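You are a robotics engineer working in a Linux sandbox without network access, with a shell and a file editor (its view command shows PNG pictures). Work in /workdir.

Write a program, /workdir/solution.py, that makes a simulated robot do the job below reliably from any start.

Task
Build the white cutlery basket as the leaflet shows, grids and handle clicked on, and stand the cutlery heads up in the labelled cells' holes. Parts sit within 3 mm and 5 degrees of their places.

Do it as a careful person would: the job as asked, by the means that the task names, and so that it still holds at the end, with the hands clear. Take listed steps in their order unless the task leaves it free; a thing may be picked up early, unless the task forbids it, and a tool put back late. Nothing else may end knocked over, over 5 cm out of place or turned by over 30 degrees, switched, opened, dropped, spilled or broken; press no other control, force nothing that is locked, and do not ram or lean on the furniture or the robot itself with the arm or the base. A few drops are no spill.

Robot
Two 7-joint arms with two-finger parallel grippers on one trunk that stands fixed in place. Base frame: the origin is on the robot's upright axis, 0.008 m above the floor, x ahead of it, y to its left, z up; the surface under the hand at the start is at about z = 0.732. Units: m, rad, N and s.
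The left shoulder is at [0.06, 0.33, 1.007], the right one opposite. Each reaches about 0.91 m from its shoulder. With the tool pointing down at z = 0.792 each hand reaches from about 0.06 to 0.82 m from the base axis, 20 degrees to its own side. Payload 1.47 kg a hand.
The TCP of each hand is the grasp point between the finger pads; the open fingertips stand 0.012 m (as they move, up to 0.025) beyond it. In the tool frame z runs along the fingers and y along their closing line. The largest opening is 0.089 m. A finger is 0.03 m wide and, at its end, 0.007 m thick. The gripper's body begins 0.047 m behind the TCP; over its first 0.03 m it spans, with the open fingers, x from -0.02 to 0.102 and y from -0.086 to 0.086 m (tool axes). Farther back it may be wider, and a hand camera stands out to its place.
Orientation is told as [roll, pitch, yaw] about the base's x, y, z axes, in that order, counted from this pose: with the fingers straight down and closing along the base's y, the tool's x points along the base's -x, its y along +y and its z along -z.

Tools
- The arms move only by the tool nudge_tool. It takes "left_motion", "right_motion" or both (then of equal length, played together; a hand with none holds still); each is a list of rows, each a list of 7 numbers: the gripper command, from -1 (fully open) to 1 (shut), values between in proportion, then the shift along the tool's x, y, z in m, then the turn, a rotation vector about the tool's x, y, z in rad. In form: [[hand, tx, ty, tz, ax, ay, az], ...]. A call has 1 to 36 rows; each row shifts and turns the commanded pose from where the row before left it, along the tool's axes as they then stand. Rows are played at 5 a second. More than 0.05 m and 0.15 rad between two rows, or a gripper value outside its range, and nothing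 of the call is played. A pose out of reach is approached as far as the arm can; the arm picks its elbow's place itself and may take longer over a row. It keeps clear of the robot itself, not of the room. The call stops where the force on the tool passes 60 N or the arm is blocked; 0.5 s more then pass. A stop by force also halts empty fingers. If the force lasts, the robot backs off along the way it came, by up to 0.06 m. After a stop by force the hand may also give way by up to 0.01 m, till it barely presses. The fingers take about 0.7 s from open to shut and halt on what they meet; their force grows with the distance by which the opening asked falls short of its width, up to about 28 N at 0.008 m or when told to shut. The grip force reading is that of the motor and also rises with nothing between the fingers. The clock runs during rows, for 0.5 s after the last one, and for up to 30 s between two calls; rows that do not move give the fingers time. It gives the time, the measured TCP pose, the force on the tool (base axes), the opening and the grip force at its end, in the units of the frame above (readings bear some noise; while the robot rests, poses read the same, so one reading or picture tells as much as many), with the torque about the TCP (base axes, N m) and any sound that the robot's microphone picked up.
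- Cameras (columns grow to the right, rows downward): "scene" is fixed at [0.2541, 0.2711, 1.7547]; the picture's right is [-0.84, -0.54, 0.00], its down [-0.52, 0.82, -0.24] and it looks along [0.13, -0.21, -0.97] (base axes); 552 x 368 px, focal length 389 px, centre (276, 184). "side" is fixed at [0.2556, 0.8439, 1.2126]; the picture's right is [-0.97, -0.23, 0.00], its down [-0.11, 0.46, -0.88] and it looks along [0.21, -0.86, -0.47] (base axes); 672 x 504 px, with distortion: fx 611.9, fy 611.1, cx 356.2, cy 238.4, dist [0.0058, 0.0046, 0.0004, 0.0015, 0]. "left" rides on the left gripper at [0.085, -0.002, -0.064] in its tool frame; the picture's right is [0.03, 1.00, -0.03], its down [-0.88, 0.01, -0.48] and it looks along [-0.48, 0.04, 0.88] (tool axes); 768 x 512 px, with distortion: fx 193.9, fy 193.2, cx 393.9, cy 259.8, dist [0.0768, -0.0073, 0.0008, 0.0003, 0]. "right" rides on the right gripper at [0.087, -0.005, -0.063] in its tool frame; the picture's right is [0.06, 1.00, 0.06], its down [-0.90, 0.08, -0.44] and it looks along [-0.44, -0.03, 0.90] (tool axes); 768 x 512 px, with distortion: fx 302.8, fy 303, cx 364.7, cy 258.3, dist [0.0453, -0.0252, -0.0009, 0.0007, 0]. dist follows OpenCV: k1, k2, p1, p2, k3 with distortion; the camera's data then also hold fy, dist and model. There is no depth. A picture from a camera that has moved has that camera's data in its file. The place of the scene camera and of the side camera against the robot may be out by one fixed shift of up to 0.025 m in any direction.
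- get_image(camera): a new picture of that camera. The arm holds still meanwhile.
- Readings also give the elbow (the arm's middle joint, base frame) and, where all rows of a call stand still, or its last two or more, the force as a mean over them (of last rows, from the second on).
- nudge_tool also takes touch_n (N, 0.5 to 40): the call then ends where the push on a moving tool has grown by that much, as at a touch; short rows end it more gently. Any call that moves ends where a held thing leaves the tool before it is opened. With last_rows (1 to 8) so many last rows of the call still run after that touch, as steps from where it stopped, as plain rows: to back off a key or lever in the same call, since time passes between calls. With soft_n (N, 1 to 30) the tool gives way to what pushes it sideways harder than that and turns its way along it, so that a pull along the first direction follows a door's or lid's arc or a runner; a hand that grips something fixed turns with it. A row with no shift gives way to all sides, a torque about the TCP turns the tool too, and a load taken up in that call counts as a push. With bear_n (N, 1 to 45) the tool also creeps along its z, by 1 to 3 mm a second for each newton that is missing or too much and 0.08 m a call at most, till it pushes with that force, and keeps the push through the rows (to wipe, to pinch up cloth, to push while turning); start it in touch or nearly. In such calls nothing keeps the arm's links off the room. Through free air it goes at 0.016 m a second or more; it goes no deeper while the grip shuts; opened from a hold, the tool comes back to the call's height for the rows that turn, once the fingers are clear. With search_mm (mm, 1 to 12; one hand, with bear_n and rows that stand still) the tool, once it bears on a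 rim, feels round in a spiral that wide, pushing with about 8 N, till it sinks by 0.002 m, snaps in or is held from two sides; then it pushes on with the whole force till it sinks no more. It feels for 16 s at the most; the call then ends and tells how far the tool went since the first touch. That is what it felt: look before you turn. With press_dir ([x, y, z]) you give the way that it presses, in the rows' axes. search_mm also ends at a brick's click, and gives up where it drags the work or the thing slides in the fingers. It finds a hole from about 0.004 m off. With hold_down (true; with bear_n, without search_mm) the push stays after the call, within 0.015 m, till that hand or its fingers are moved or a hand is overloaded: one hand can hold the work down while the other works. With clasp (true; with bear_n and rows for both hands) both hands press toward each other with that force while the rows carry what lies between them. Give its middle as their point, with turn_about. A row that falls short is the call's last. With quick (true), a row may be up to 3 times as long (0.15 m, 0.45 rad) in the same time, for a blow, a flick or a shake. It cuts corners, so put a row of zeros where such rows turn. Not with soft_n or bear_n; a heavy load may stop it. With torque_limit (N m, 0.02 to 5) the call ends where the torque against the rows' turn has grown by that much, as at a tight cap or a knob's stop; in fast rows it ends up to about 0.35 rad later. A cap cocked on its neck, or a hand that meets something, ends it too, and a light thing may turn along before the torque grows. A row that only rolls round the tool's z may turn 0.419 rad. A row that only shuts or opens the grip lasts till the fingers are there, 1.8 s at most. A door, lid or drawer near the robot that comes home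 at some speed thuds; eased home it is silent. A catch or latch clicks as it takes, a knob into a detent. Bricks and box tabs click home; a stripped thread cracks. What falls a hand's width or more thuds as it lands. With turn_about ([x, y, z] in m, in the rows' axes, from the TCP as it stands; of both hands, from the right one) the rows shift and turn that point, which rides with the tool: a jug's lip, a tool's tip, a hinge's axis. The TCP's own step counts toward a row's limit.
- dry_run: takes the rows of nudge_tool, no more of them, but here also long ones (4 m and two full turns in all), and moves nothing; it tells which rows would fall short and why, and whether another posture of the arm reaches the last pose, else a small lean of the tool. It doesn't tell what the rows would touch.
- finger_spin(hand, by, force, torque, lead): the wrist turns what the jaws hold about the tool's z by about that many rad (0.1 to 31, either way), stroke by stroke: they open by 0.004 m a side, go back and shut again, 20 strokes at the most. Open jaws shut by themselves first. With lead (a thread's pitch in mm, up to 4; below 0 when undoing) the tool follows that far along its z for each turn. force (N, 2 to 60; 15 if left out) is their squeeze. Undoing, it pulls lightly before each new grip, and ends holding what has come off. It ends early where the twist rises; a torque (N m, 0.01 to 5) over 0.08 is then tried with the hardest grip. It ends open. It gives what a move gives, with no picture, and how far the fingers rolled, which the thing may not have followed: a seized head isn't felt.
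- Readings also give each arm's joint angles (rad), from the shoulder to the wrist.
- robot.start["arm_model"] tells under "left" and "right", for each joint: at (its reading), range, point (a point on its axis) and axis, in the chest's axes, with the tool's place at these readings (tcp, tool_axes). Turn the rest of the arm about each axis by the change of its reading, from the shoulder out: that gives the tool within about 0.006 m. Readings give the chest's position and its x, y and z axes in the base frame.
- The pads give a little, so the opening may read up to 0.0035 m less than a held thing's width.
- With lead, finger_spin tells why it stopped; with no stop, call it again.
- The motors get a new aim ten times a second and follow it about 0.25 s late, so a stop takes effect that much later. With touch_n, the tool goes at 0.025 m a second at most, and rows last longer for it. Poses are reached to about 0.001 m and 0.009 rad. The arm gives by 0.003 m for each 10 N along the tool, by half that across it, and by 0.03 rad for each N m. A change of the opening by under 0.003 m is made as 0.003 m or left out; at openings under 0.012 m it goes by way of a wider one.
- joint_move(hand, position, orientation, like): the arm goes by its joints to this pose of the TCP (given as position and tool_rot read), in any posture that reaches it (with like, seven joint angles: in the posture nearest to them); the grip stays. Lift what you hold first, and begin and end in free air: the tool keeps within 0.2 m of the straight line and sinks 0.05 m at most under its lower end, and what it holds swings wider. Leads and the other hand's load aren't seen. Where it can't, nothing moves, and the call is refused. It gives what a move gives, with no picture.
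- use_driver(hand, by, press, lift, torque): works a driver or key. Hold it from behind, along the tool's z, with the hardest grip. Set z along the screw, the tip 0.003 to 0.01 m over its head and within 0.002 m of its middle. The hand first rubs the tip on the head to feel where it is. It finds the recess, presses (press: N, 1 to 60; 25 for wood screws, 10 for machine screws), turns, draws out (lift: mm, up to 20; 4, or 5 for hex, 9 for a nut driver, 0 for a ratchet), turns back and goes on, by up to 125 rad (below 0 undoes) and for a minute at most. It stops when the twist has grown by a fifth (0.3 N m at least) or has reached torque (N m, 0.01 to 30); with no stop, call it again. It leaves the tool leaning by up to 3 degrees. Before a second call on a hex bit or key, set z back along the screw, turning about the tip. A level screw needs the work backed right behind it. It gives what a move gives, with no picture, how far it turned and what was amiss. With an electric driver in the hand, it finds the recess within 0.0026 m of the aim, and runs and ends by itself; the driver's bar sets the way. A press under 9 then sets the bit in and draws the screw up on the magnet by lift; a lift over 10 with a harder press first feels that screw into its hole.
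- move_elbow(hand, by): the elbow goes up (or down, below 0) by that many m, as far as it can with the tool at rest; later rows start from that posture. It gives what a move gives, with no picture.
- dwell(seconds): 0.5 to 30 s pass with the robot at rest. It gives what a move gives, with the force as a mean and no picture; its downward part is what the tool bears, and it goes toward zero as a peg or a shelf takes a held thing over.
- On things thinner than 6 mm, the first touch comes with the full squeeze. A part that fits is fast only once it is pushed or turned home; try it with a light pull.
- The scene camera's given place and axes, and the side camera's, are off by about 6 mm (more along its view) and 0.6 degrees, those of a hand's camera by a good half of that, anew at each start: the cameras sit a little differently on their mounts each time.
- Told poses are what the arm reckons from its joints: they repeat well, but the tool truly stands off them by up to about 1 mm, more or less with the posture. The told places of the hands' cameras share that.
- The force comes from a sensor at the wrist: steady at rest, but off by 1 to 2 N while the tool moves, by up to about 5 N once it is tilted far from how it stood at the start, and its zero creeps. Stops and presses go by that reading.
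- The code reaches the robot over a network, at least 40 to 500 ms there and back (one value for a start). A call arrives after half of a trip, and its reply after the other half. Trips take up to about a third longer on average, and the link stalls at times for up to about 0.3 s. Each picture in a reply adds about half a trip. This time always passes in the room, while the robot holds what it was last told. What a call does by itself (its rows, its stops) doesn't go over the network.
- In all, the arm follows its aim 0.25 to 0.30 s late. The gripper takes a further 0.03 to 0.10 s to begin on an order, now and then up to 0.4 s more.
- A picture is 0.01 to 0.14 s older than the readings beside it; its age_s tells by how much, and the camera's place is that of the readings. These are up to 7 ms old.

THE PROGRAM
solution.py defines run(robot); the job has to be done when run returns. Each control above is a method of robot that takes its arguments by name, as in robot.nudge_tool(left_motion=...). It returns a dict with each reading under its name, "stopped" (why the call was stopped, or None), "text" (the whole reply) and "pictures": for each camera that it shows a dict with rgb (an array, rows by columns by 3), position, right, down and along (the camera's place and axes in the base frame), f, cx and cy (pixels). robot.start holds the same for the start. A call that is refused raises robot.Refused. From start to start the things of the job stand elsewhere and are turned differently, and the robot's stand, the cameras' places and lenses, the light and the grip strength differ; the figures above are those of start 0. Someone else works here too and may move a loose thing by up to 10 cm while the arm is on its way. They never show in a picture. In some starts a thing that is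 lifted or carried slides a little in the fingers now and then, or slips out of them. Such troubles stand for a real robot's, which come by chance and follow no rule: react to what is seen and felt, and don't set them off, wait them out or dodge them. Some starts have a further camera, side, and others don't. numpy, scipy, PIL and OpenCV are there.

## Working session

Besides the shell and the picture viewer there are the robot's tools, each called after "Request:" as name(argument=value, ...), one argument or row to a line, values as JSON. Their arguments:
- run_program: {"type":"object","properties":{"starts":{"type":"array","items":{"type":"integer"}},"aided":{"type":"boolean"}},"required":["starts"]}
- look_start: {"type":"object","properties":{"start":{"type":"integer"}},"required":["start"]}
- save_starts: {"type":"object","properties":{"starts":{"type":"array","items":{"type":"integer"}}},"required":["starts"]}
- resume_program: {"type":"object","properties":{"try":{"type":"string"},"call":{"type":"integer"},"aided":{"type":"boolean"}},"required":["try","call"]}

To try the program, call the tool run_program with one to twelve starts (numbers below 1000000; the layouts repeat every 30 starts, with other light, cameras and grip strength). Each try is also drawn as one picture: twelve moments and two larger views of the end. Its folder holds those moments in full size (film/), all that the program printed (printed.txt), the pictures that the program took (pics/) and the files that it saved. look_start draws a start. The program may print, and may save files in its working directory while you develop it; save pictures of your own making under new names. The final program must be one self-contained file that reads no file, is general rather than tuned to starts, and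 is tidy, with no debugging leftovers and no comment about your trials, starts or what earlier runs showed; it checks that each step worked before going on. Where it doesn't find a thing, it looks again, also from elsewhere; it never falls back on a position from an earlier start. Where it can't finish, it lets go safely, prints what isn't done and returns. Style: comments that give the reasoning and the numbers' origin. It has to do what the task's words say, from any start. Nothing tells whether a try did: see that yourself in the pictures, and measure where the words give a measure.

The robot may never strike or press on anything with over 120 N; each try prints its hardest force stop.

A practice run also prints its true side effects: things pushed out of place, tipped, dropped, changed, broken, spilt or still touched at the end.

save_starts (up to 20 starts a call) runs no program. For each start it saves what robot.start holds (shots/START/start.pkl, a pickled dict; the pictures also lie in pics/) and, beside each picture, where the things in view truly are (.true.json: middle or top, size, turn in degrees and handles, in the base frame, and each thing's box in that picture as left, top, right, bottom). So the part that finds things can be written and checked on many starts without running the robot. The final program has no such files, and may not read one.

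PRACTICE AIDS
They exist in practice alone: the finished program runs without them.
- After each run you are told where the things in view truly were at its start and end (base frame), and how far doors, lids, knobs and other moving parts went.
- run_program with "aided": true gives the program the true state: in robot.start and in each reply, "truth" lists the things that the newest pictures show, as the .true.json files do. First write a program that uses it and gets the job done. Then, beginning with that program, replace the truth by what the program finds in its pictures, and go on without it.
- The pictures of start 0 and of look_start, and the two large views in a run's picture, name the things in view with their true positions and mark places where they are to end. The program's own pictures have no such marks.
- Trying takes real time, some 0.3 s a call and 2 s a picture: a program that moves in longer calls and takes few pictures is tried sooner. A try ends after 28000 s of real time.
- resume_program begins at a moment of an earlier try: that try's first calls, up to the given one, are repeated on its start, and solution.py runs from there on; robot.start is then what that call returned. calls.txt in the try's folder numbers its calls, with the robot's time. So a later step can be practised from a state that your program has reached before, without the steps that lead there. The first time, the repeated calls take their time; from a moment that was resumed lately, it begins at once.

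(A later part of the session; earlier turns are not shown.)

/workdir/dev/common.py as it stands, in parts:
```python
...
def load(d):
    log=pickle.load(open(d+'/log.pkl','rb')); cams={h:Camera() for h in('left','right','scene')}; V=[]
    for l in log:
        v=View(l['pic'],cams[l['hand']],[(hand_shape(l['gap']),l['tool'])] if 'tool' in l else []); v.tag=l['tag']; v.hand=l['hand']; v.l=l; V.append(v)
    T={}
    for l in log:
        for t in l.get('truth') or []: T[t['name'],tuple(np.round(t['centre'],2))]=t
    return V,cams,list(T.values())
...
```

```bash
cd /workdir && cat src/c_view.py src/d_shapes.py
```

```text
# ----------------------------------------------------------------------------------------------
# Pictures and model fitting
# ----------------------------------------------------------------------------------------------

class Camera:
    """What is learnt about a camera during the job: its true seat and how it shows colours."""

    def __init__(self):
        self.fix = np.eye(4)
        self.gain = np.ones(3)
        self.table = 0.0


class View:
    """One picture. For a hand camera it also keeps where that hand and its fingers stood."""

    def __init__(self, picture, camera, blinds=()):
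        self.rgb = np.asarray(picture["rgb"], np.float32)
        self.camera, self.blinds = camera, list(blinds)
        self.told = told_place(picture)
        self.focal = np.array([picture["f"], picture.get("fy", picture["f"])])
        self.centre = np.array([picture["cx"], picture["cy"]]) - 0.5
        self.lens = np.array(picture.get("dist", np.zeros(5)), float)

    @property
    def T(self):
        return self.told @ self.camera.fix

    def pixels(self, points):
        """Pixels of points in camera axes; far off the picture where the lens model folds back."""
        x, y = np.moveaxis(points[..., :2] / np.maximum(points[..., 2:], 1e-3), -1, 0)
        k1, k2, p1, p2, k3 = self.lens
        r = x * x + y * y
        gain = 1 + r * (k1 + r * (k2 + r * k3))
        uv = np.stack([x * gain + 2 * p1 * x * y + p2 * (r + 2 * x * x),
                       y * gain + p1 * (r + 2 * y * y) + 2 * p2 * x * y], -1) * self.focal + self.centre
        return np.where(((r < 4) & (1 + r * (3 * k1 + 5 * r * k2) > 0.6))[..., None], uv, -1000.0)

    def project(self, points):
        return self.pixels(apply(inv(self.T), points))

    def holds(self, uv, border=2):
        return np.all((uv > border) & (uv < np.array(self.rgb.shape[1::-1]) - 1 - border), axis=-1)

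    def colours(self, uv):
        """White-balanced colours at a 2-d array of pixels."""
        return cv2.remap(self.rgb, uv.astype(np.float32), None, cv2.INTER_LINEAR) * self.camera.gain

    def on_level(self, points, z):
        """Where the lines of sight to these points pass the height z."""
        eye = self.T[:3, 3]
        return eye + (points - eye) * ((z - eye[2]) / (points[..., 2:] - eye[2]))


def told_place(picture):
    axes = np.column_stack([picture["right"], picture["down"], picture["along"]])
    return pose(picture["position"], rot(rotvec(axes)))


class Shape:
    """A model made of boxes with rounded edges, round rod ends and marks drawn on its faces.

    Sizes are given in mm and multiplied by the scale. `colour` names the colour of its outline.
    """

    def __init__(self, scale=1.0, colour=None):
        self.unit, self.colour = scale * MM, colour
        self.boxes, self.ends, self.marks = [], [], []

    def box(self, centre, size, rounding=0.0):
        self.boxes.append((np.array(centre) * self.unit, (np.array(size) / 2 - rounding) * self.unit,
                           rounding * self.unit))
        return self

    def _circle(self, centre, diameter, count):
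        angle = (np.arange(count) + 0.5) * 2 * np.pi / count
        out = np.stack([np.cos(angle), np.sin(angle), 0 * angle], 1)
        return (np.array(centre) + out * diameter / 2) * self.unit, np.cross(EZ, out), out

    def end(self, centre, diameter, facing):
        self.ends.append((*self._circle(centre, diameter, 16), facing * EZ))

    def ring(self, centre, diameter, sign):
        """A circle on an upward face; sign is 1 if it is brighter inside and -1 if darker."""
        self.marks.append((*self._circle(centre, diameter, 20), EZ, sign))

    def frame(self, centre, size, facing, sign, step=3.0):
        """A rectangle on a face (its size is 0 along `facing`); sign as for a ring."""
        for a, b in itertools.permutations(np.flatnonzero(size)):
            for side in (-1, 1):
                along, out = np.eye(3)[a], side * np.eye(3)[b]
                points = centre + out * size[b] / 2 + np.outer(spaced(size[a] / 2 - 1, step), along)
                self.marks.append((points * self.unit, along + 0 * points, out + 0 * points, facing, sign))

    def edges(self, eye):
        """Rows of (point, tangent, outward, sign) seen from eye; sign 0 stands for the outline."""
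        rows = []
        for centre, half, rounding in self.boxes:
            for a, s, t in itertools.product(range(3), (-1, 1), (-1, 1)):
                along, corner = np.eye(3)[a], np.roll([0, s, t], a)
                out = unit(np.cross(along, eye - centre - corner * half))
                out = out * np.sign(out @ corner)
                if half[a] > MM and np.all(out * corner >= 0):
                    points = centre + corner * half + rounding * out + np.outer(spaced(half[a], 2.5 * MM), along)
                    rows.append(np.hstack([points, np.tile([*along, *out, 0], (len(points), 1))]))
        for points, along, out, facing in self.ends:
            rim = ((eye - points) @ facing > 0) != (np.sum((eye - points) * out, 1) > 0)
            rows.append(np.column_stack([points, along, unit(out + facing), np.zeros(len(points))])[rim])
        for points, along, out, facing, sign in self.marks:
            faced = unit(eye - points) @ facing > 0.25
            rows.append(np.column_stack([points, along, out, np.full(len(points), sign)])[faced])
        return np.vstack(rows)

    def hides(self, points, eye):
        """Which points (in the shape's axes) lie behind it, seen from eye."""
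        hidden = np.zeros(len(points), bool)
        way = eye - points
        way[abs(way) < 1e-9] = 1e-9
        for centre, half, rounding in self.boxes:
            core = half + 0.65 * rounding - 0.2 * MM  # a little small, so that its own edges show
            a, b = (centre - core - points) / way, (centre + core - points) / way
            hidden |= np.minimum(a, b).max(1).clip(0) < np.maximum(a, b).min(1).clip(max=1)
        return hidden

    def distance(self, points):
        """Distance of points (in the shape's axes) from its surface, negative inside."""
        gaps = []
        for centre, half, rounding in self.boxes:
            d = abs(points - centre) - half
            gaps.append(norm(d.clip(0)) + d.max(-1).clip(max=0) - rounding)
        return np.min(gaps, axis=0)


def spaced(half, step):
    """Evenly spread offsets within +-half, about a step apart."""
    count = max(1, round(2 * half / step))
    return (np.arange(count) + 0.5) * 2 * half / count - half


def hidden(view, points, bodies):
    """Which points the camera cannot see for these (shape, pose) pairs or for its own hand."""
    out = np.zeros(len(points), bool)
    for shape, T in [*bodies, *view.blinds]:
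        out |= shape.hides(apply(inv(T), points), apply(inv(T), view.T[:3, 3]))
    return out


def find_edges(view, shape, seen_as, others, reach):
    """Look up to `reach` px across each visible model edge for the picture's edge.

    seen_as takes model points into camera axes. Returns the model points, the edges' normals in
    the picture, where the edges were found along these, and how clearly (0 to 1).
    """
    eye = np.linalg.inv(seen_as)[:3, 3]
    rows = shape.edges(eye)
    points = apply(seen_as, rows[:, :3])
    rows = rows[view.holds(view.pixels(points), reach + 3) & ~shape.hides(rows[:, :3], eye)
                & ~hidden(view, apply(view.T, points), others)]
    if not len(rows):
        return np.zeros((0, 3)), np.zeros((0, 2)), np.zeros(0), np.zeros(0)
    uv, ahead, outside = (view.pixels(apply(seen_as, rows[:, :3] + 0.1 * MM * d))
                          for d in (0, rows[:, 3:6], rows[:, 6:9]))
    along = unit(ahead - uv)
    normal = along[:, ::-1] * [1, -1]
    normal *= np.sign(np.sum(normal * (outside - uv), 1, keepdims=True))
    offsets = np.arange(-reach - 1.5, reach + 1.6, 0.5)
    line = uv[:, None] + offsets[:, None] * normal[:, None]
    profile = sum(view.colours(line + side * along[:, None]) for side in (-1, 0, 1)) / 3
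    inner, outer, slope = profile[:, :-6], profile[:, 6:], profile[:, 2:-4] - profile[:, 4:-2]
    strength = np.where(rows[:, 9:] == 0, norm(slope), rows[:, 9:] * (slope @ [0.3, 0.6, 0.8]))
    score = strength.clip(0)
    if shape.colour:
        own = likeness(inner, shape.colour, view) * (1 - 0.7 * likeness(outer, shape.colour, view))
        score = np.where(rows[:, 9:] == 0, score * own, score)
    peak = (strength[:, 1:-1] >= strength[:, :-2]) & (strength[:, 1:-1] > strength[:, 2:])
    score, offsets = score[:, 1:-1] * peak, offsets[4:-4]
    best, row = np.argmax(np.sqrt(score) * np.exp(-(offsets / reach) ** 2), 1), np.arange(len(rows))
    before, top, after = (strength[row, best + i] for i in range(3))
    found = offsets[best] + np.clip(0.25 * (before - after) / np.minimum(before - 2 * top + after, -1e-6), -0.3, 0.3)
    # Grain makes steps of up to 3 grey levels a pixel; from 10 on an edge is certain.
    return rows[:, :3], normal, np.sum(normal * uv, 1) + found, np.clip((score[row, best] - 3) / 7, 0, 1)


def solve(misfit, x, spread, cut, weight=1.0, rounds=5):
    """Robust Gauss-Newton steps on a misfit in px; `spread` is how far from 0 x is expected."""
    spread = np.asarray(spread, float)
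    slopes = np.stack([misfit(x + 1e-6 * e) - misfit(x - 1e-6 * e) for e in np.eye(len(x))], 1) / 2e-6
    slopes[norm(slopes) > 1e6] = 0
    for _ in range(rounds):
        error = misfit(x)
        weighted = slopes.T * (weight / (1 + (error / cut) ** 2) ** 2)
        x = x - np.linalg.solve(weighted @ slopes + np.diag(spread ** -2), weighted @ error + x / spread ** 2)
    return x


def fit_edges(terms, placing, spread, reaches, x=None):
    """Fit the unknowns x so that the models' edges lie on those of the pictures.

    terms are (view, shape, things that may hide it); placing(x) gives each term's matrix from
    model to camera axes. Returns x and, for each term, how many edge points fit and how many showed.
    """
    x = np.zeros(len(spread)) if x is None else x
    for reach in reaches:
        found = [find_edges(view, shape, M, others, reach) for (view, shape, others), M in zip(terms, placing(x))]

        def misfits(x):
            return [np.sum(term[0].pixels(apply(M, points)) * normal, 1) - place
                    for term, M, (points, normal, place, _) in zip(terms, placing(x), found)]

        x = solve(lambda x: np.concatenate(misfits(x)), x, spread, reach / 2,
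                  np.concatenate([f[3] for f in found]))
    return x, np.array([(np.sum((abs(e) < 1) & (f[3] > 0.2)), len(e)) for e, f in zip(misfits(x), found)])


def nudged(x):
    """The small move with the shift x[:3] and the turn x[3:6]."""
    return pose(x[:3], rot(x[3:6]))


def level_map(views, feature, frame, size, cell):
    """A feature of the pictures' colours, mapped onto the x-y plane of `frame`."""
    x, y = (np.arange(-round(s / cell / 2), round(s / cell / 2) + 1) * cell for s in size)
    points = apply(frame, np.stack([*np.meshgrid(x, y, indexing="ij"), np.zeros((len(x), len(y)))], -1))
    total, count = 0.0, 0.0
    for view in views:
        uv = view.project(points)
        shown = view.holds(uv) & ~hidden(view, points.reshape(-1, 3), []).reshape(uv.shape[:2])
        total, count = total + shown * feature(view.colours(uv), view), count + shown
    return (total / np.maximum(count, 1)).astype(np.float32), points


def match_pattern(image, pattern, size, cell, angle):
    """How well a flat pattern, turned by angle, fits at each cell of a level map.

    pattern(x, y) is positive where the feature should be high and negative where it should be low.
    """
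    c, s = np.cos(angle), np.sin(angle)
    half = np.ceil(abs(np.array([[c, s], [s, c]])) @ size / cell / 2)
    x, y = np.meshgrid(*(np.arange(-h, h + 1) * cell for h in half), indexing="ij")
    u, v = c * x + s * y, c * y - s * x
    kernel = pattern(u, v) * ((abs(u) < size[0] / 2) & (abs(v) < size[1] / 2))
    kernel = kernel.clip(0) / kernel.clip(0).sum() - kernel.clip(max=0) / kernel.clip(max=0).sum()
    return cv2.filter2D(image, -1, kernel.astype(np.float32), borderType=cv2.BORDER_REPLICATE)


def fingertip(gap):
    return 0.012 + 0.013 * (1 - (gap / 0.089) ** 2)


def hand_shape(gap):
    shape, tip, half = Shape(), fingertip(gap) / MM, gap / MM / 2
    for side in (-1, 1):
        shape.box((0, side * (half + 5), tip - 24), (36, 14, 54))
        shape.box((0, side * (half + 22), tip - 65), (44, 44, 60))
    return shape.box((0, 0, -110), (100, 172, 110))


def rim_shape(scale=1.0, W=51.6, L=255.2, t=3.0, sx=33.0, sy=42.0, so=14.5, si=8.5, sz=-4.0):
    shape = Shape(scale)
    shape.frame((0, 0, 81.2), (W, L, 0), EZ, 1)
    shape.frame((0, 0, 81.2), (W - 2 * t, L - 2 * t, 0), EZ, -1)
    return shape


def find_board(views, z):
    cell = 0.005
    image, points = level_map(views, lambda c, _: np.clip((c[..., 0] - c[..., 2]) / 40, 0, 1) * (c[..., 0] > 0.9 * c[..., 1]),
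                              shift(0.55, 0.03, z), (0.9, 1.3), cell)
    best = (-1, None)
    for angle in np.radians(np.arange(-40, 41, 1.0)):
        score = match_pattern(image, lambda x, y: np.where((abs(x) < 0.153) & (abs(y) < 0.373), 1.0, -1.0), (0.39, 0.83), cell, angle)
        if score.max() > best[0]:
            best = (score.max(), pose(points.reshape(-1, 3)[score.argmax()], rot(EZ * angle)))
    return best


def rim_corners(view, guess):
    cell = 0.001
    image, points = level_map([view], lambda c, _: c.min(-1), guess @ shift(z=0.0812), (0.15, 0.38), cell)
    best = (-1e9, None)
    for angle, size in itertools.product(np.radians(np.arange(-4, 4.1, 0.67)), np.arange(0.88, 1.13, 0.01)):
        half = size * np.array([0.0243, 0.1261])

        def rim(x, y):
            off = abs(np.maximum(abs(x) - half[0], abs(y) - half[1]))
            return np.clip(1.5 - off / MM, -1, 1) * (off < 0.0045) * np.where(abs(y) > half[1] - 0.006, 3, 1)

        score = match_pattern(image, rim, 2 * half + 0.01, cell, angle)
        if score.max() > best[0]:
            T = pose(points.reshape(-1, 3)[score.argmax()], guess[:3, :3] @ rot(EZ * angle))
            best = (score.max(), view.project(apply(T, size * CORNERS)), size)
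    return best


CORNERS = np.array([(x, y, 0) for x in (-0.0243, 0.0243) for y in (-0.1261, 0.1261)])


def calibrate(views, guess, shape):
    cameras = list(dict.fromkeys(v.camera for v in views))
    own = 5 + 6 * len(cameras)
    spread = [0.05, 0.05, 0.05, 0.1, 0.05] + ([0.003] * 3 + [0.005] * 3) * len(cameras) + [0.00005] * 3 * len(views)

    def basket(x):
        return guess @ pose(x[:3], rot(EZ * x[3]))

    def fix(x, camera):
        return nudged(x[5 + 6 * cameras.index(camera):])

    def placing(x):
        T = basket(x) @ np.diag([1 + x[4]] * 3 + [1])
        return [inv(shift(*x[own + 3 * i:][:3]) @ v.told @ fix(x, v.camera)) @ T for i, v in enumerate(views)]

    for v in views:
        if not hasattr(v, "corners"):
            v.corners = rim_corners(v, guess)
    x = np.zeros(len(spread))
    for cut in (100, 20, 5):
        x = solve(lambda x: np.ravel([v.pixels(apply(M, CORNERS + [0, 0, 0.0812])) - v.corners[1] for v, M in zip(views, placing(x))]), x, spread, cut)
    x, counts = fit_edges([(v, shape, []) for v in views], placing, spread, (3, 2, 2), x)
    return basket(x), 1 + x[4], {c: fix(x, c) for c in cameras}, counts, x
```

```bash
cd /workdir && cat dev/common.py dev/lib1.py dev/e4.py dev/t1.py dev/mont.py dev/layouts.py
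```

```text
import pickle,glob,sys,time
for f in sorted(glob.glob('src/*.py')): exec(compile(open(f).read(),f,'exec'))
np.set_printoptions(suppress=True,precision=2,linewidth=170)
def load(d):
    log=pickle.load(open(d+'/log.pkl','rb')); cams={h:Camera() for h in('left','right','scene')}; V=[]
    for l in log:
        v=View(l['pic'],cams[l['hand']],[(hand_shape(l['gap']),l['tool'])] if 'tool' in l else []); v.tag=l['tag']; v.hand=l['hand']; v.l=l; V.append(v)
    T={}
    for l in log:
        for t in l.get('truth') or []: T[t['name'],tuple(np.round(t['centre'],2))]=t
    return V,cams,list(T.values())
def draw(v,items,zoom=3,pad=25,size=None):
    """items: (shape,T) ; crop round them"""
    P=[]
    for sh,T in items:
        e=np.linalg.inv(T)@v.T; r=sh.edges(e[:3,3]); r=r[~sh.hides(r[:,:3],e[:3,3])]; uv=v.project(apply(T,r[:,:3])); P.append(uv[v.holds(uv)])
    P=np.vstack(P) if P else np.zeros((0,2))
    if len(P): lo=np.maximum(P.min(0)-pad,0).astype(int); hi=np.minimum(P.max(0)+pad,v.rgb.shape[1::-1]).astype(int)
    else: lo=np.array([0,0]); hi=np.array(v.rgb.shape[1::-1])
    if size: zoom=min(size[0]/(hi-lo)[0],size[1]/(hi-lo)[1])
    im=cv2.resize(v.rgb[lo[1]:hi[1],lo[0]:hi[0]],None,fx=zoom,fy=zoom,interpolation=cv2.INTER_CUBIC).clip(0,255).astype('u1')
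    for p in ((P-lo+0.5)*zoom-0.5): cv2.circle(im,(int(round(p[0]*16)),int(round(p[1]*16))),16,(255,0,255),-1,cv2.LINE_AA,4)
    return im
def tile(ims,cols,out,size=None,labels=None):
    w=size[0] if size else max(i.shape[1] for i in ims); h=size[1] if size else max(i.shape[0] for i in ims)
    M=np.zeros((h*((len(ims)+cols-1)//cols),w*cols,3),'u1')
    for i,im in enumerate(ims):
        im=im[:h,:w]; M[h*(i//cols):h*(i//cols)+im.shape[0],w*(i%cols):w*(i%cols)+im.shape[1]]=im
        if labels: cv2.putText(M,str(labels[i]),(w*(i%cols)+3,h*(i//cols)+14),0,0.5,(255,255,0),1,cv2.LINE_AA)
    cv2.imwrite(out,M[...,::-1])
import pickle,time
R0=np.diag([-1.,1.,-1.])
LOG=[]
class Arm:
    def __init__(s,robot,n):
        s.r=robot;s.n=n;s.k=Linkage(robot.start['arm_model'][n],np.array(robot.start['chest position'])); s.upd(robot.start); s.aim=s.at; s.g=-1.
    def upd(s,o):
        s.o=o; s.at=pose(o[s.n+'_position'],Rotation.from_euler('xyz',o[s.n+'_tool_rot']).as_matrix()@R0); s.q=np.array(o[s.n+'_joint angles']); s.gap=o[s.n+'_finger_gap']; s.F=np.array(o[s.n+'_ft_force'])
        ex={k:v for k,v in o.items() if not k.startswith(('left','right','chest')) and k not in('text','pictures','truth','clock','stopped','arm_model')}
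        if ex or o['stopped']: print('!!',s.n,o['clock'],o['stopped'],ex)
        if o['stopped']: s.aim=s.at
    def jm(s,T):
        q=s.k.inverse(T)
        if not len(q): print('unreachable',T[:3,3]); return False
        _,b,r=s.k.forward(q); ymin=(b[:,:,1]-r).min(1)
        c=0.3*norm(q-s.q)+abs(q[:,2])+30*np.maximum(0,-0.46-ymin)+5*(q[:,5]<0)+5*(b[:,0,2]<1.1)
        q=q[np.argmin(c)]
        try: s.upd(s.r.joint_move(hand=s.n,position=T[:3,3].tolist(),orientation=Rotation.from_matrix(T[:3,:3]@R0).as_euler('xyz').tolist(),like=q.tolist()))
        except s.r.Refused as e: print('refused',s.n,T[:3,3].round(3),q.round(2),e); return False
        s.aim=T
        if norm(q-s.q)>0.5: print('posture differs',q.round(2),s.q.round(2))
        return True
    def go(s,T,step=0.04,**k):
        d,a=apart(s.aim,T); n=max(1,int(np.ceil(max(d/step,a/0.13)))); P=[between(s.aim,T,i/n) for i in range(n+1)]
        rows=[[s.g,*(inv(A)@B)[:3,3].tolist(),*rotvec(inv(A)@B).tolist()] for A,B in zip(P,P[1:])]
        s.aim=T; s.upd(s.r.nudge_tool(**{s.n+'_motion':rows},**k))
    def grip(s,gap):
        s.g=float(np.clip(1-2*gap/0.089,-1,1)); s.go(s.aim)
    def snap(s,tag):
        s.upd(s.r.dwell(seconds=0.5))
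        o=s.r.get_image(camera=s.n); LOG.append(dict(tag=tag,hand=s.n,tool=s.at,gap=s.gap,q=s.q,pic=o['pictures'][s.n],truth=o.get('truth')))
    def view(s,tag,tgt,dist,yaw,lean):
        T=hand_pose((0,0,0),yaw,lean); T[:3,3]=tgt-T[:3,:3]@(np.array([-0.30,0,0.954])*dist+[0.086,0,-0.064])
        for i in range(20):
            if len(s.k.inverse(T,0.2)): break
            d=unit((tgt-s.k.shoulder)*[1,1,0]); T=pose(tgt)@turn(np.cross(d,EZ),0.05)@inv(pose(tgt))@T
        if s.jm(T): s.snap(tag)
def layout(robot):
    h=[t for t in robot.start['truth'] if 'handle' in t['name']][0]
    return min(TABLE,key=lambda e:norm(np.array(e[0])-h['centre']))[1]
TABLE= [([0.543, 0.259, 0.792], [0.463, 0.02, 0.744, -0.0349, 1.0]), ([0.717, 0.25, 0.802], [0.698, 0.002, 0.755, 0.1222, 0.988]), ([0.503, 0.315, 0.791], [0.444, 0.066, 0.742, 0.0175, 1.012]), ([0.52, 0.358, 0.793], [0.481, 0.066, 0.742, 0.0873, 1.0438]), ([0.69, 0.311, 0.797], [0.71, 0.042, 0.748, 0.192, 1.0159]), ([0.764, 0.309, 0.799], [0.695, 0.032, 0.749, -0.1222, 1.0398]), ([0.62, 0.342, 0.806], [0.562, 0.052, 0.756, 0.0, 1.0359]), ([0.622, 0.27, 0.805], [0.554, 0.018, 0.757, -0.0698, 0.9841]), ([0.525, 0.224, 0.793], [0.464, -0.032, 0.745, -0.0698, 0.992]), ([0.74, 0.378, 0.805], [0.548, 0.036, 0.754, 0.192, 1.0518]), ([0.625, 0.213, 0.797], [0.548, -0.033, 0.747, -0.0698, 1.0359]), ([0.563, 0.408, 0.806], [0.506, 0.144, 0.755, 0.0873, 1.0558]), ([0.674, 0.223, 0.789], [0.6412, -0.0161, 0.741, 0.0698, 0.989]), ([0.734, 0.206, 0.802], [0.671, -0.07, 0.753, -0.0524, 1.0]), ([0.716, 0.218, 0.81], [0.6912, -0.0363, 0.761, 0.1745, 1.011]), ([0.641, 0.229, 0.8], [0.555, -0.003, 0.751, -0.0873, 0.996]), ([0.664, 0.222, 0.795], [0.553, -0.039, 0.747, -0.192, 0.9841]), ([0.5, 0.288, 0.79], [0.462, 0.012, 0.741, 0.0175, 1.004]),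 ([0.76, 0.235, 0.797], [0.632, -0.031, 0.748, -0.2443, 1.0159]), ([0.505, 0.306, 0.797], [0.479, 0.043, 0.748, 0.1222, 1.0239]), ([0.691, 0.317, 0.809], [0.67, 0.032, 0.759, 0.1047, 1.0478]), ([0.715, 0.303, 0.79], [0.621, 0.044, 0.742, -0.0873, 1.008]), ([0.58, 0.286, 0.798], [0.5, 0.025, 0.749, -0.1396, 1.012]), ([0.495, 0.335, 0.797], [0.464, 0.077, 0.748, 0.1047, 1.004]), ([0.634, 0.308, 0.794], [0.632, 0.02, 0.745, 0.1745, 1.0239]), ([0.781, 0.301, 0.804], [0.714, 0.036, 0.753, -0.1047, 1.0438]), ([0.651, 0.342, 0.803], [0.648, 0.05, 0.755, 0.1745, 0.992]), ([0.474, 0.272, 0.801], [0.44, 0.019, 0.753, 0.0175, 0.988]), ([0.559, 0.311, 0.798], [0.518, 0.041, 0.75, 0.0873, 0.992]), ([0.511, 0.257, 0.805], [0.449, 0.007, 0.756, 0.0349, 1.0279])]
def run(robot):
    L=Arm(robot,'left'); R=Arm(robot,'right')
    for A in (L,R): LOG.append(dict(tag='start',hand=A.n,tool=A.at,gap=A.gap,q=A.q,pic=robot.start['pictures'][A.n],truth=robot.start['truth']))
    home={'left':hand_pose((0.48,0.30,1.12),0,0.35),'right':hand_pose((0.48,-0.18,1.12),0,0.35)}
    for A in (L,R): A.jm(home[A.n])
    for A in (L,R): A.snap('survey')
    o=robot.get_image(camera='scene'); LOG.append(dict(tag='scene',hand='scene',pic=o['pictures']['scene'],truth=o['truth']))
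    x,y,z,yaw,k=layout(robot); B=pose((x,y,z),rot(EZ*yaw)); c=apply(B,[0,0,0.08])
    for A in (R,L):
        A.view('top',c,0.22,yaw,0.3); A.view('y+',c,0.22,yaw+1.3,0.1); A.view('y-',c,0.22,yaw-1.3,0.1); A.view('front',c,0.23,yaw,0.85)
        A.grip(0.03); A.snap('front30'); A.grip(0.089)
        if A is R:
            A.view('cutlery',apply(B,[-0.07,-0.25,0.02]),0.29,yaw,0.3); A.jm(home[A.n])
    L.view('parts',apply(B,[-0.07,0.24,0.01]),0.35,yaw,0.35)
    L.view('parts2',apply(B,[-0.05,0.24,0.03]),0.30,yaw-1.2,0.8)
    pickle.dump(LOG,open('log.pkl','wb'))
exec(open('dev/common.py').read())
for d in sorted(glob.glob('runs/007_*')):
    V,cams,T=load(d); t0=time.time()
    sc,Bd=find_board([v for v in V if v.tag=='survey'],0.75); t1=time.time()
    vs=[v for v in V if v.tag in('top','y+','y-','front')]
    B,k,fx,cnt,x=calibrate(vs,Bd@shift(0.038),rim_shape())
    b=[t for t in T if t['name']=='white cutlery basket']
    print(d,round(sc,2),x[:4]*1000,'k',round(k,4),'t',round(t1-t0,1),round(time.time()-t1,1),[int(v.corners[0]) for v in vs],cnt[:,0]/cnt[:,1])
    if b: print('   err',(apply(B,np.array([0.0072,0,0.0406])*k)-b[0]['centre'])*1000,[t['size'][0]/0.7455 for t in T if 'board' in t['name']])
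    print('   fix',x[5:17]*1000,'\n   sh',(x[17:]*1000).round(1))
    pickle.dump((B,k,{h:fx.get(c) for h,c in cams.items()}),open(d+'/cal.pkl','wb'))
import sys
from PIL import Image, ImageDraw
# mont.py out cols scale [crop=x0,y0,x1,y1] files...
out,cols,sc=sys.argv[1],int(sys.argv[2]),float(sys.argv[3]); fs=sys.argv[4:]
crop=None
if fs[0].startswith('crop='): crop=tuple(map(int,fs[0][5:].split(','))); fs=fs[1:]
ims=[]
for f in fs:
    im=Image.open(f).convert('RGB')
    if crop: im=im.crop(crop)
    im=im.resize((int(im.width*sc),int(im.height*sc)),Image.LANCZOS)
    p=f.split('/'); ImageDraw.Draw(im).text((3,3),(p[1] if len(p)>2 else '')+' '+p[-1],fill=(255,0,255)); ims.append(im)
w=max(i.width for i in ims); h=max(i.height for i in ims)
M=Image.new('RGB',(w*cols,h*((len(ims)+cols-1)//cols)))
for i,im in enumerate(ims): M.paste(im,(w*(i%cols),h*(i//cols)))
M.save(out)
import pickle,json,glob
import numpy as np
LAY={}
for s in range(30):
    T={}
    for ss in (s,s+30,s+60):
      for f in glob.glob(f'shots/{ss}/pics/*.true.json'):
        for t in json.load(open(f))['things']:
            if not any(k[0]==t['name'] and np.linalg.norm(np.array(k[1])-t['centre'])<0.01 for k in T): T[(t['name'],tuple(t['centre']))]=t
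    T=list(T.values())
    if not any(t['name']=='white cutlery basket' for t in T):
        f=max([t for t in T if 'fork' in t['name']],key=lambda t:t['centre'][1]); k=f['size'][2]/0.181; a=np.radians(f['yaw']+92)
        d=np.array([[np.cos(a),-np.sin(a)],[np.sin(a),np.cos(a)]])@np.array([0.064,0.162])*k
        z=[t for t in T if 'handle' in t['name']][0]['foot_top_z'][0]
        T.append(dict(name='white cutlery basket',centre=[f['centre'][0]+d[0],f['centre'][1]+d[1],z+0.04*k],yaw=f['yaw'],size=[0.251*k,0.065*k,0.08*k],foot_top_z=[z,z+0.0795*k]))
    LAY[s]=T
def basket(s):
    b=[t for t in LAY[s%30] if t['name']=='white cutlery basket'][0]
    return [round(float(v),4) for v in (b['centre'][0],b['centre'][1],b['foot_top_z'][0],np.radians(b['yaw']+90),b['size'][0]/0.251)]
```

View /workdir/start0/pics/000_side.png

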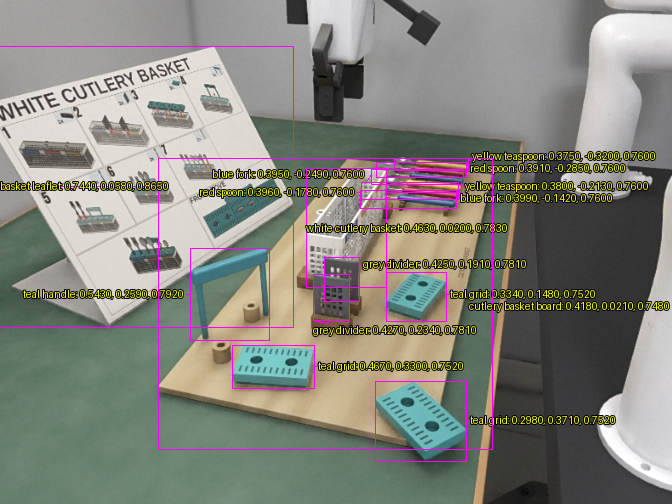

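```bash
cd /workdir && ls runs runs/003_start0/pics runs/007_start1/pics && python dev/mont.py v/a.png 4 0.5 runs/007_start9/pics/*.png
```

```text
runs:
003_start0
005_start0
005_start9
006_start9
007_start1
007_start11
007_start18
007_start24
007_start27
007_start9

runs/003_start0/pics:
000_left.json
000_left.png
000_right.json
000_right.png
000_scene.json
000_scene.png
000_side.json
000_side.png
002_left.json
002_left.png
005_right.json
005_right.png
007_right.json
007_right.png
009_right.json
009_right.png
011_right.json
011_right.png
014_right.json
014_right.png
016_right.json
016_right.png
018_right.json
018_right.png
022_right.json
022_right.png
026_right.json
026_right.png
028_right.json
028_right.png
031_right.json
031_right.png
033_right.json
033_right.png
035_right.json
035_right.png
038_right.json
038_right.png
040_right.json
040_right.png
042_right.json
042_right.png

runs/007_start1/pics:
000_left.json
000_left.png
000_right.json
000_right.png
000_scene.json
000_scene.png
000_side.json
000_side.png
005_left.json
005_left.png
007_right.json
007_right.png
008_scene.json
008_scene.png
011_right.json
011_right.png
015_right.json
015_right.png
019_right.json
019_right.png
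023_right.json
023_right.png
026_right.json
026_right.png
031_right.json
031_right.png
036_left.json
036_left.png
039_left.json
039_left.png
044_left.json
044_left.png
048_left.json
048_left.png
051_left.json
051_left.png
056_left.json
056_left.png
060_left.json
060_left.png
```

View /workdir/v/a.png

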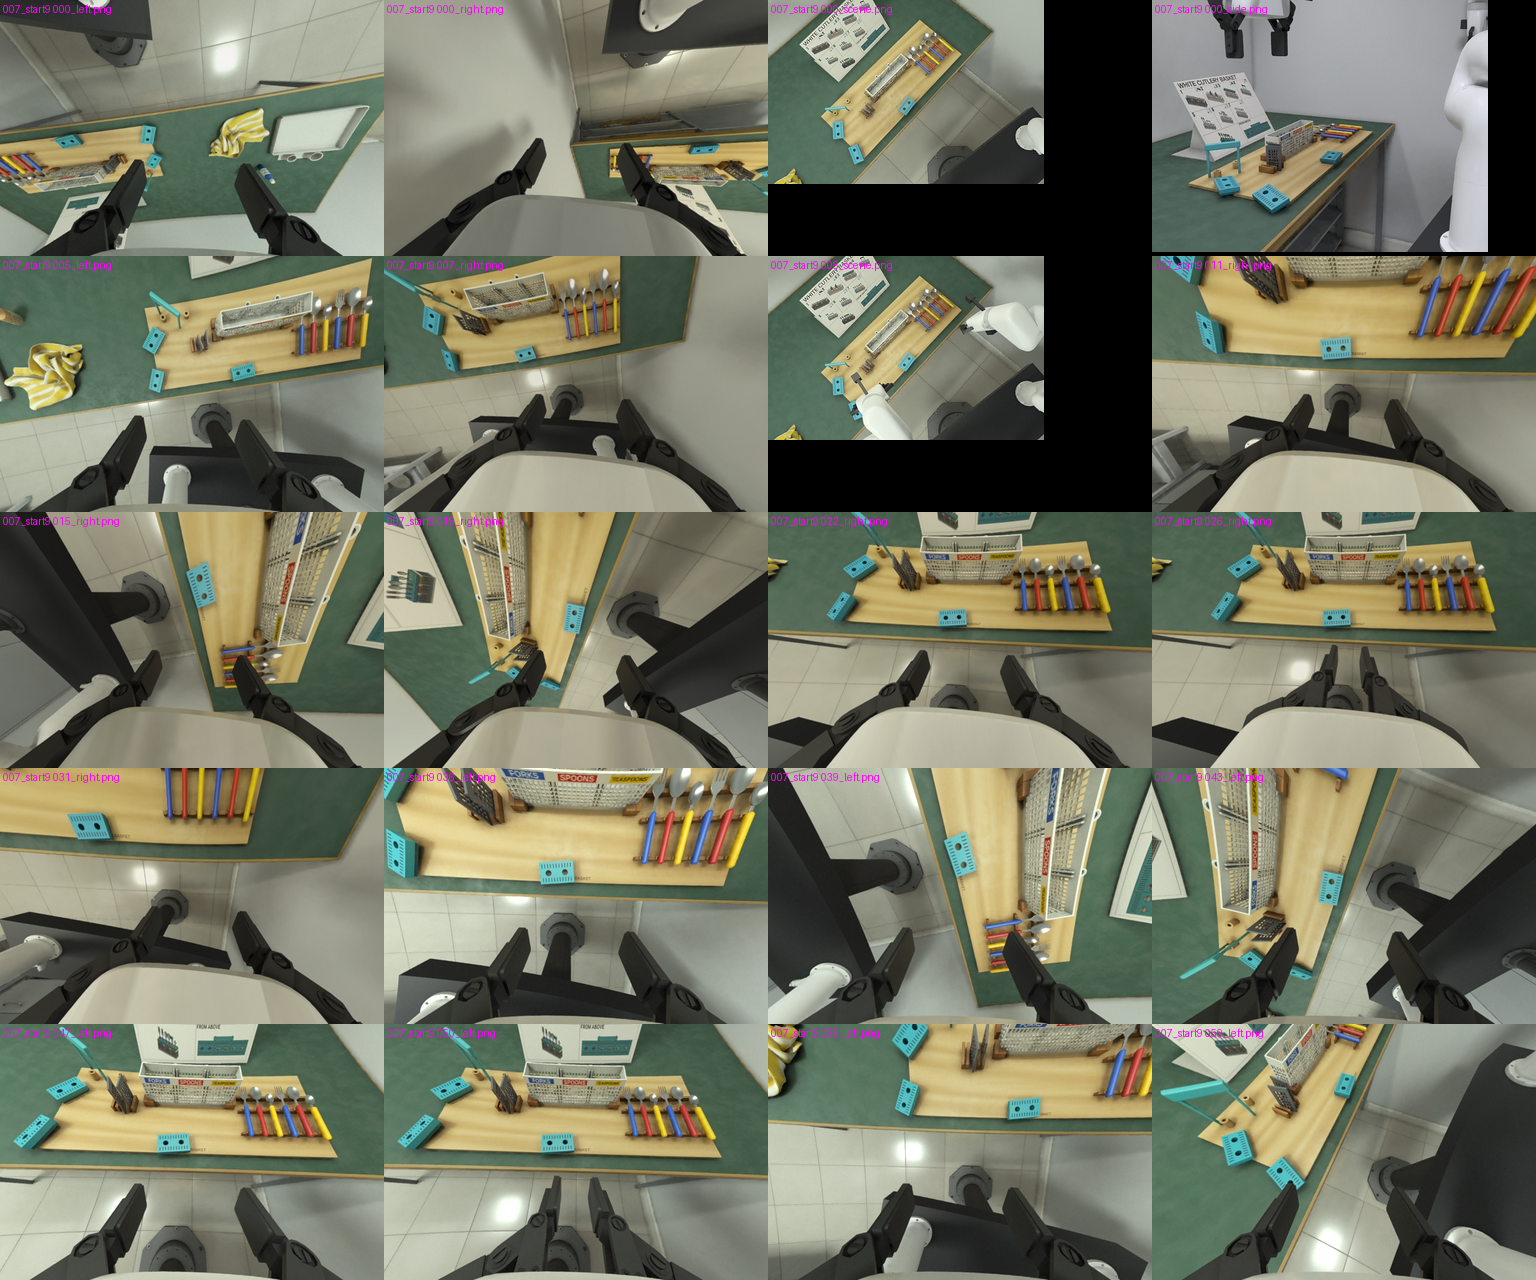

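```bash
cd /workdir && python dev/mont.py v/a.png 4 0.5 runs/003_start0/pics/0[0-9][0-9]_right.png && python -c "
import json
print(json.load(open('runs/003_start0/pics/022_right.json')))"
```

```text
{'position': [0.4454, 0.1225, 0.9831], 'right': [0.2432, 0.9667, -0.0795], 'down': [0.4977, -0.0541, 0.8657], 'along': [0.8326, -0.2501, -0.4943], 'f': 302.8, 'cx': 364.7, 'cy': 258.3, 'fy': 303.0, 'dist': [0.0453, -0.0252, -0.0009, 0.0007, 0], 'model': 'radial', 'age_s': 0.019}
```

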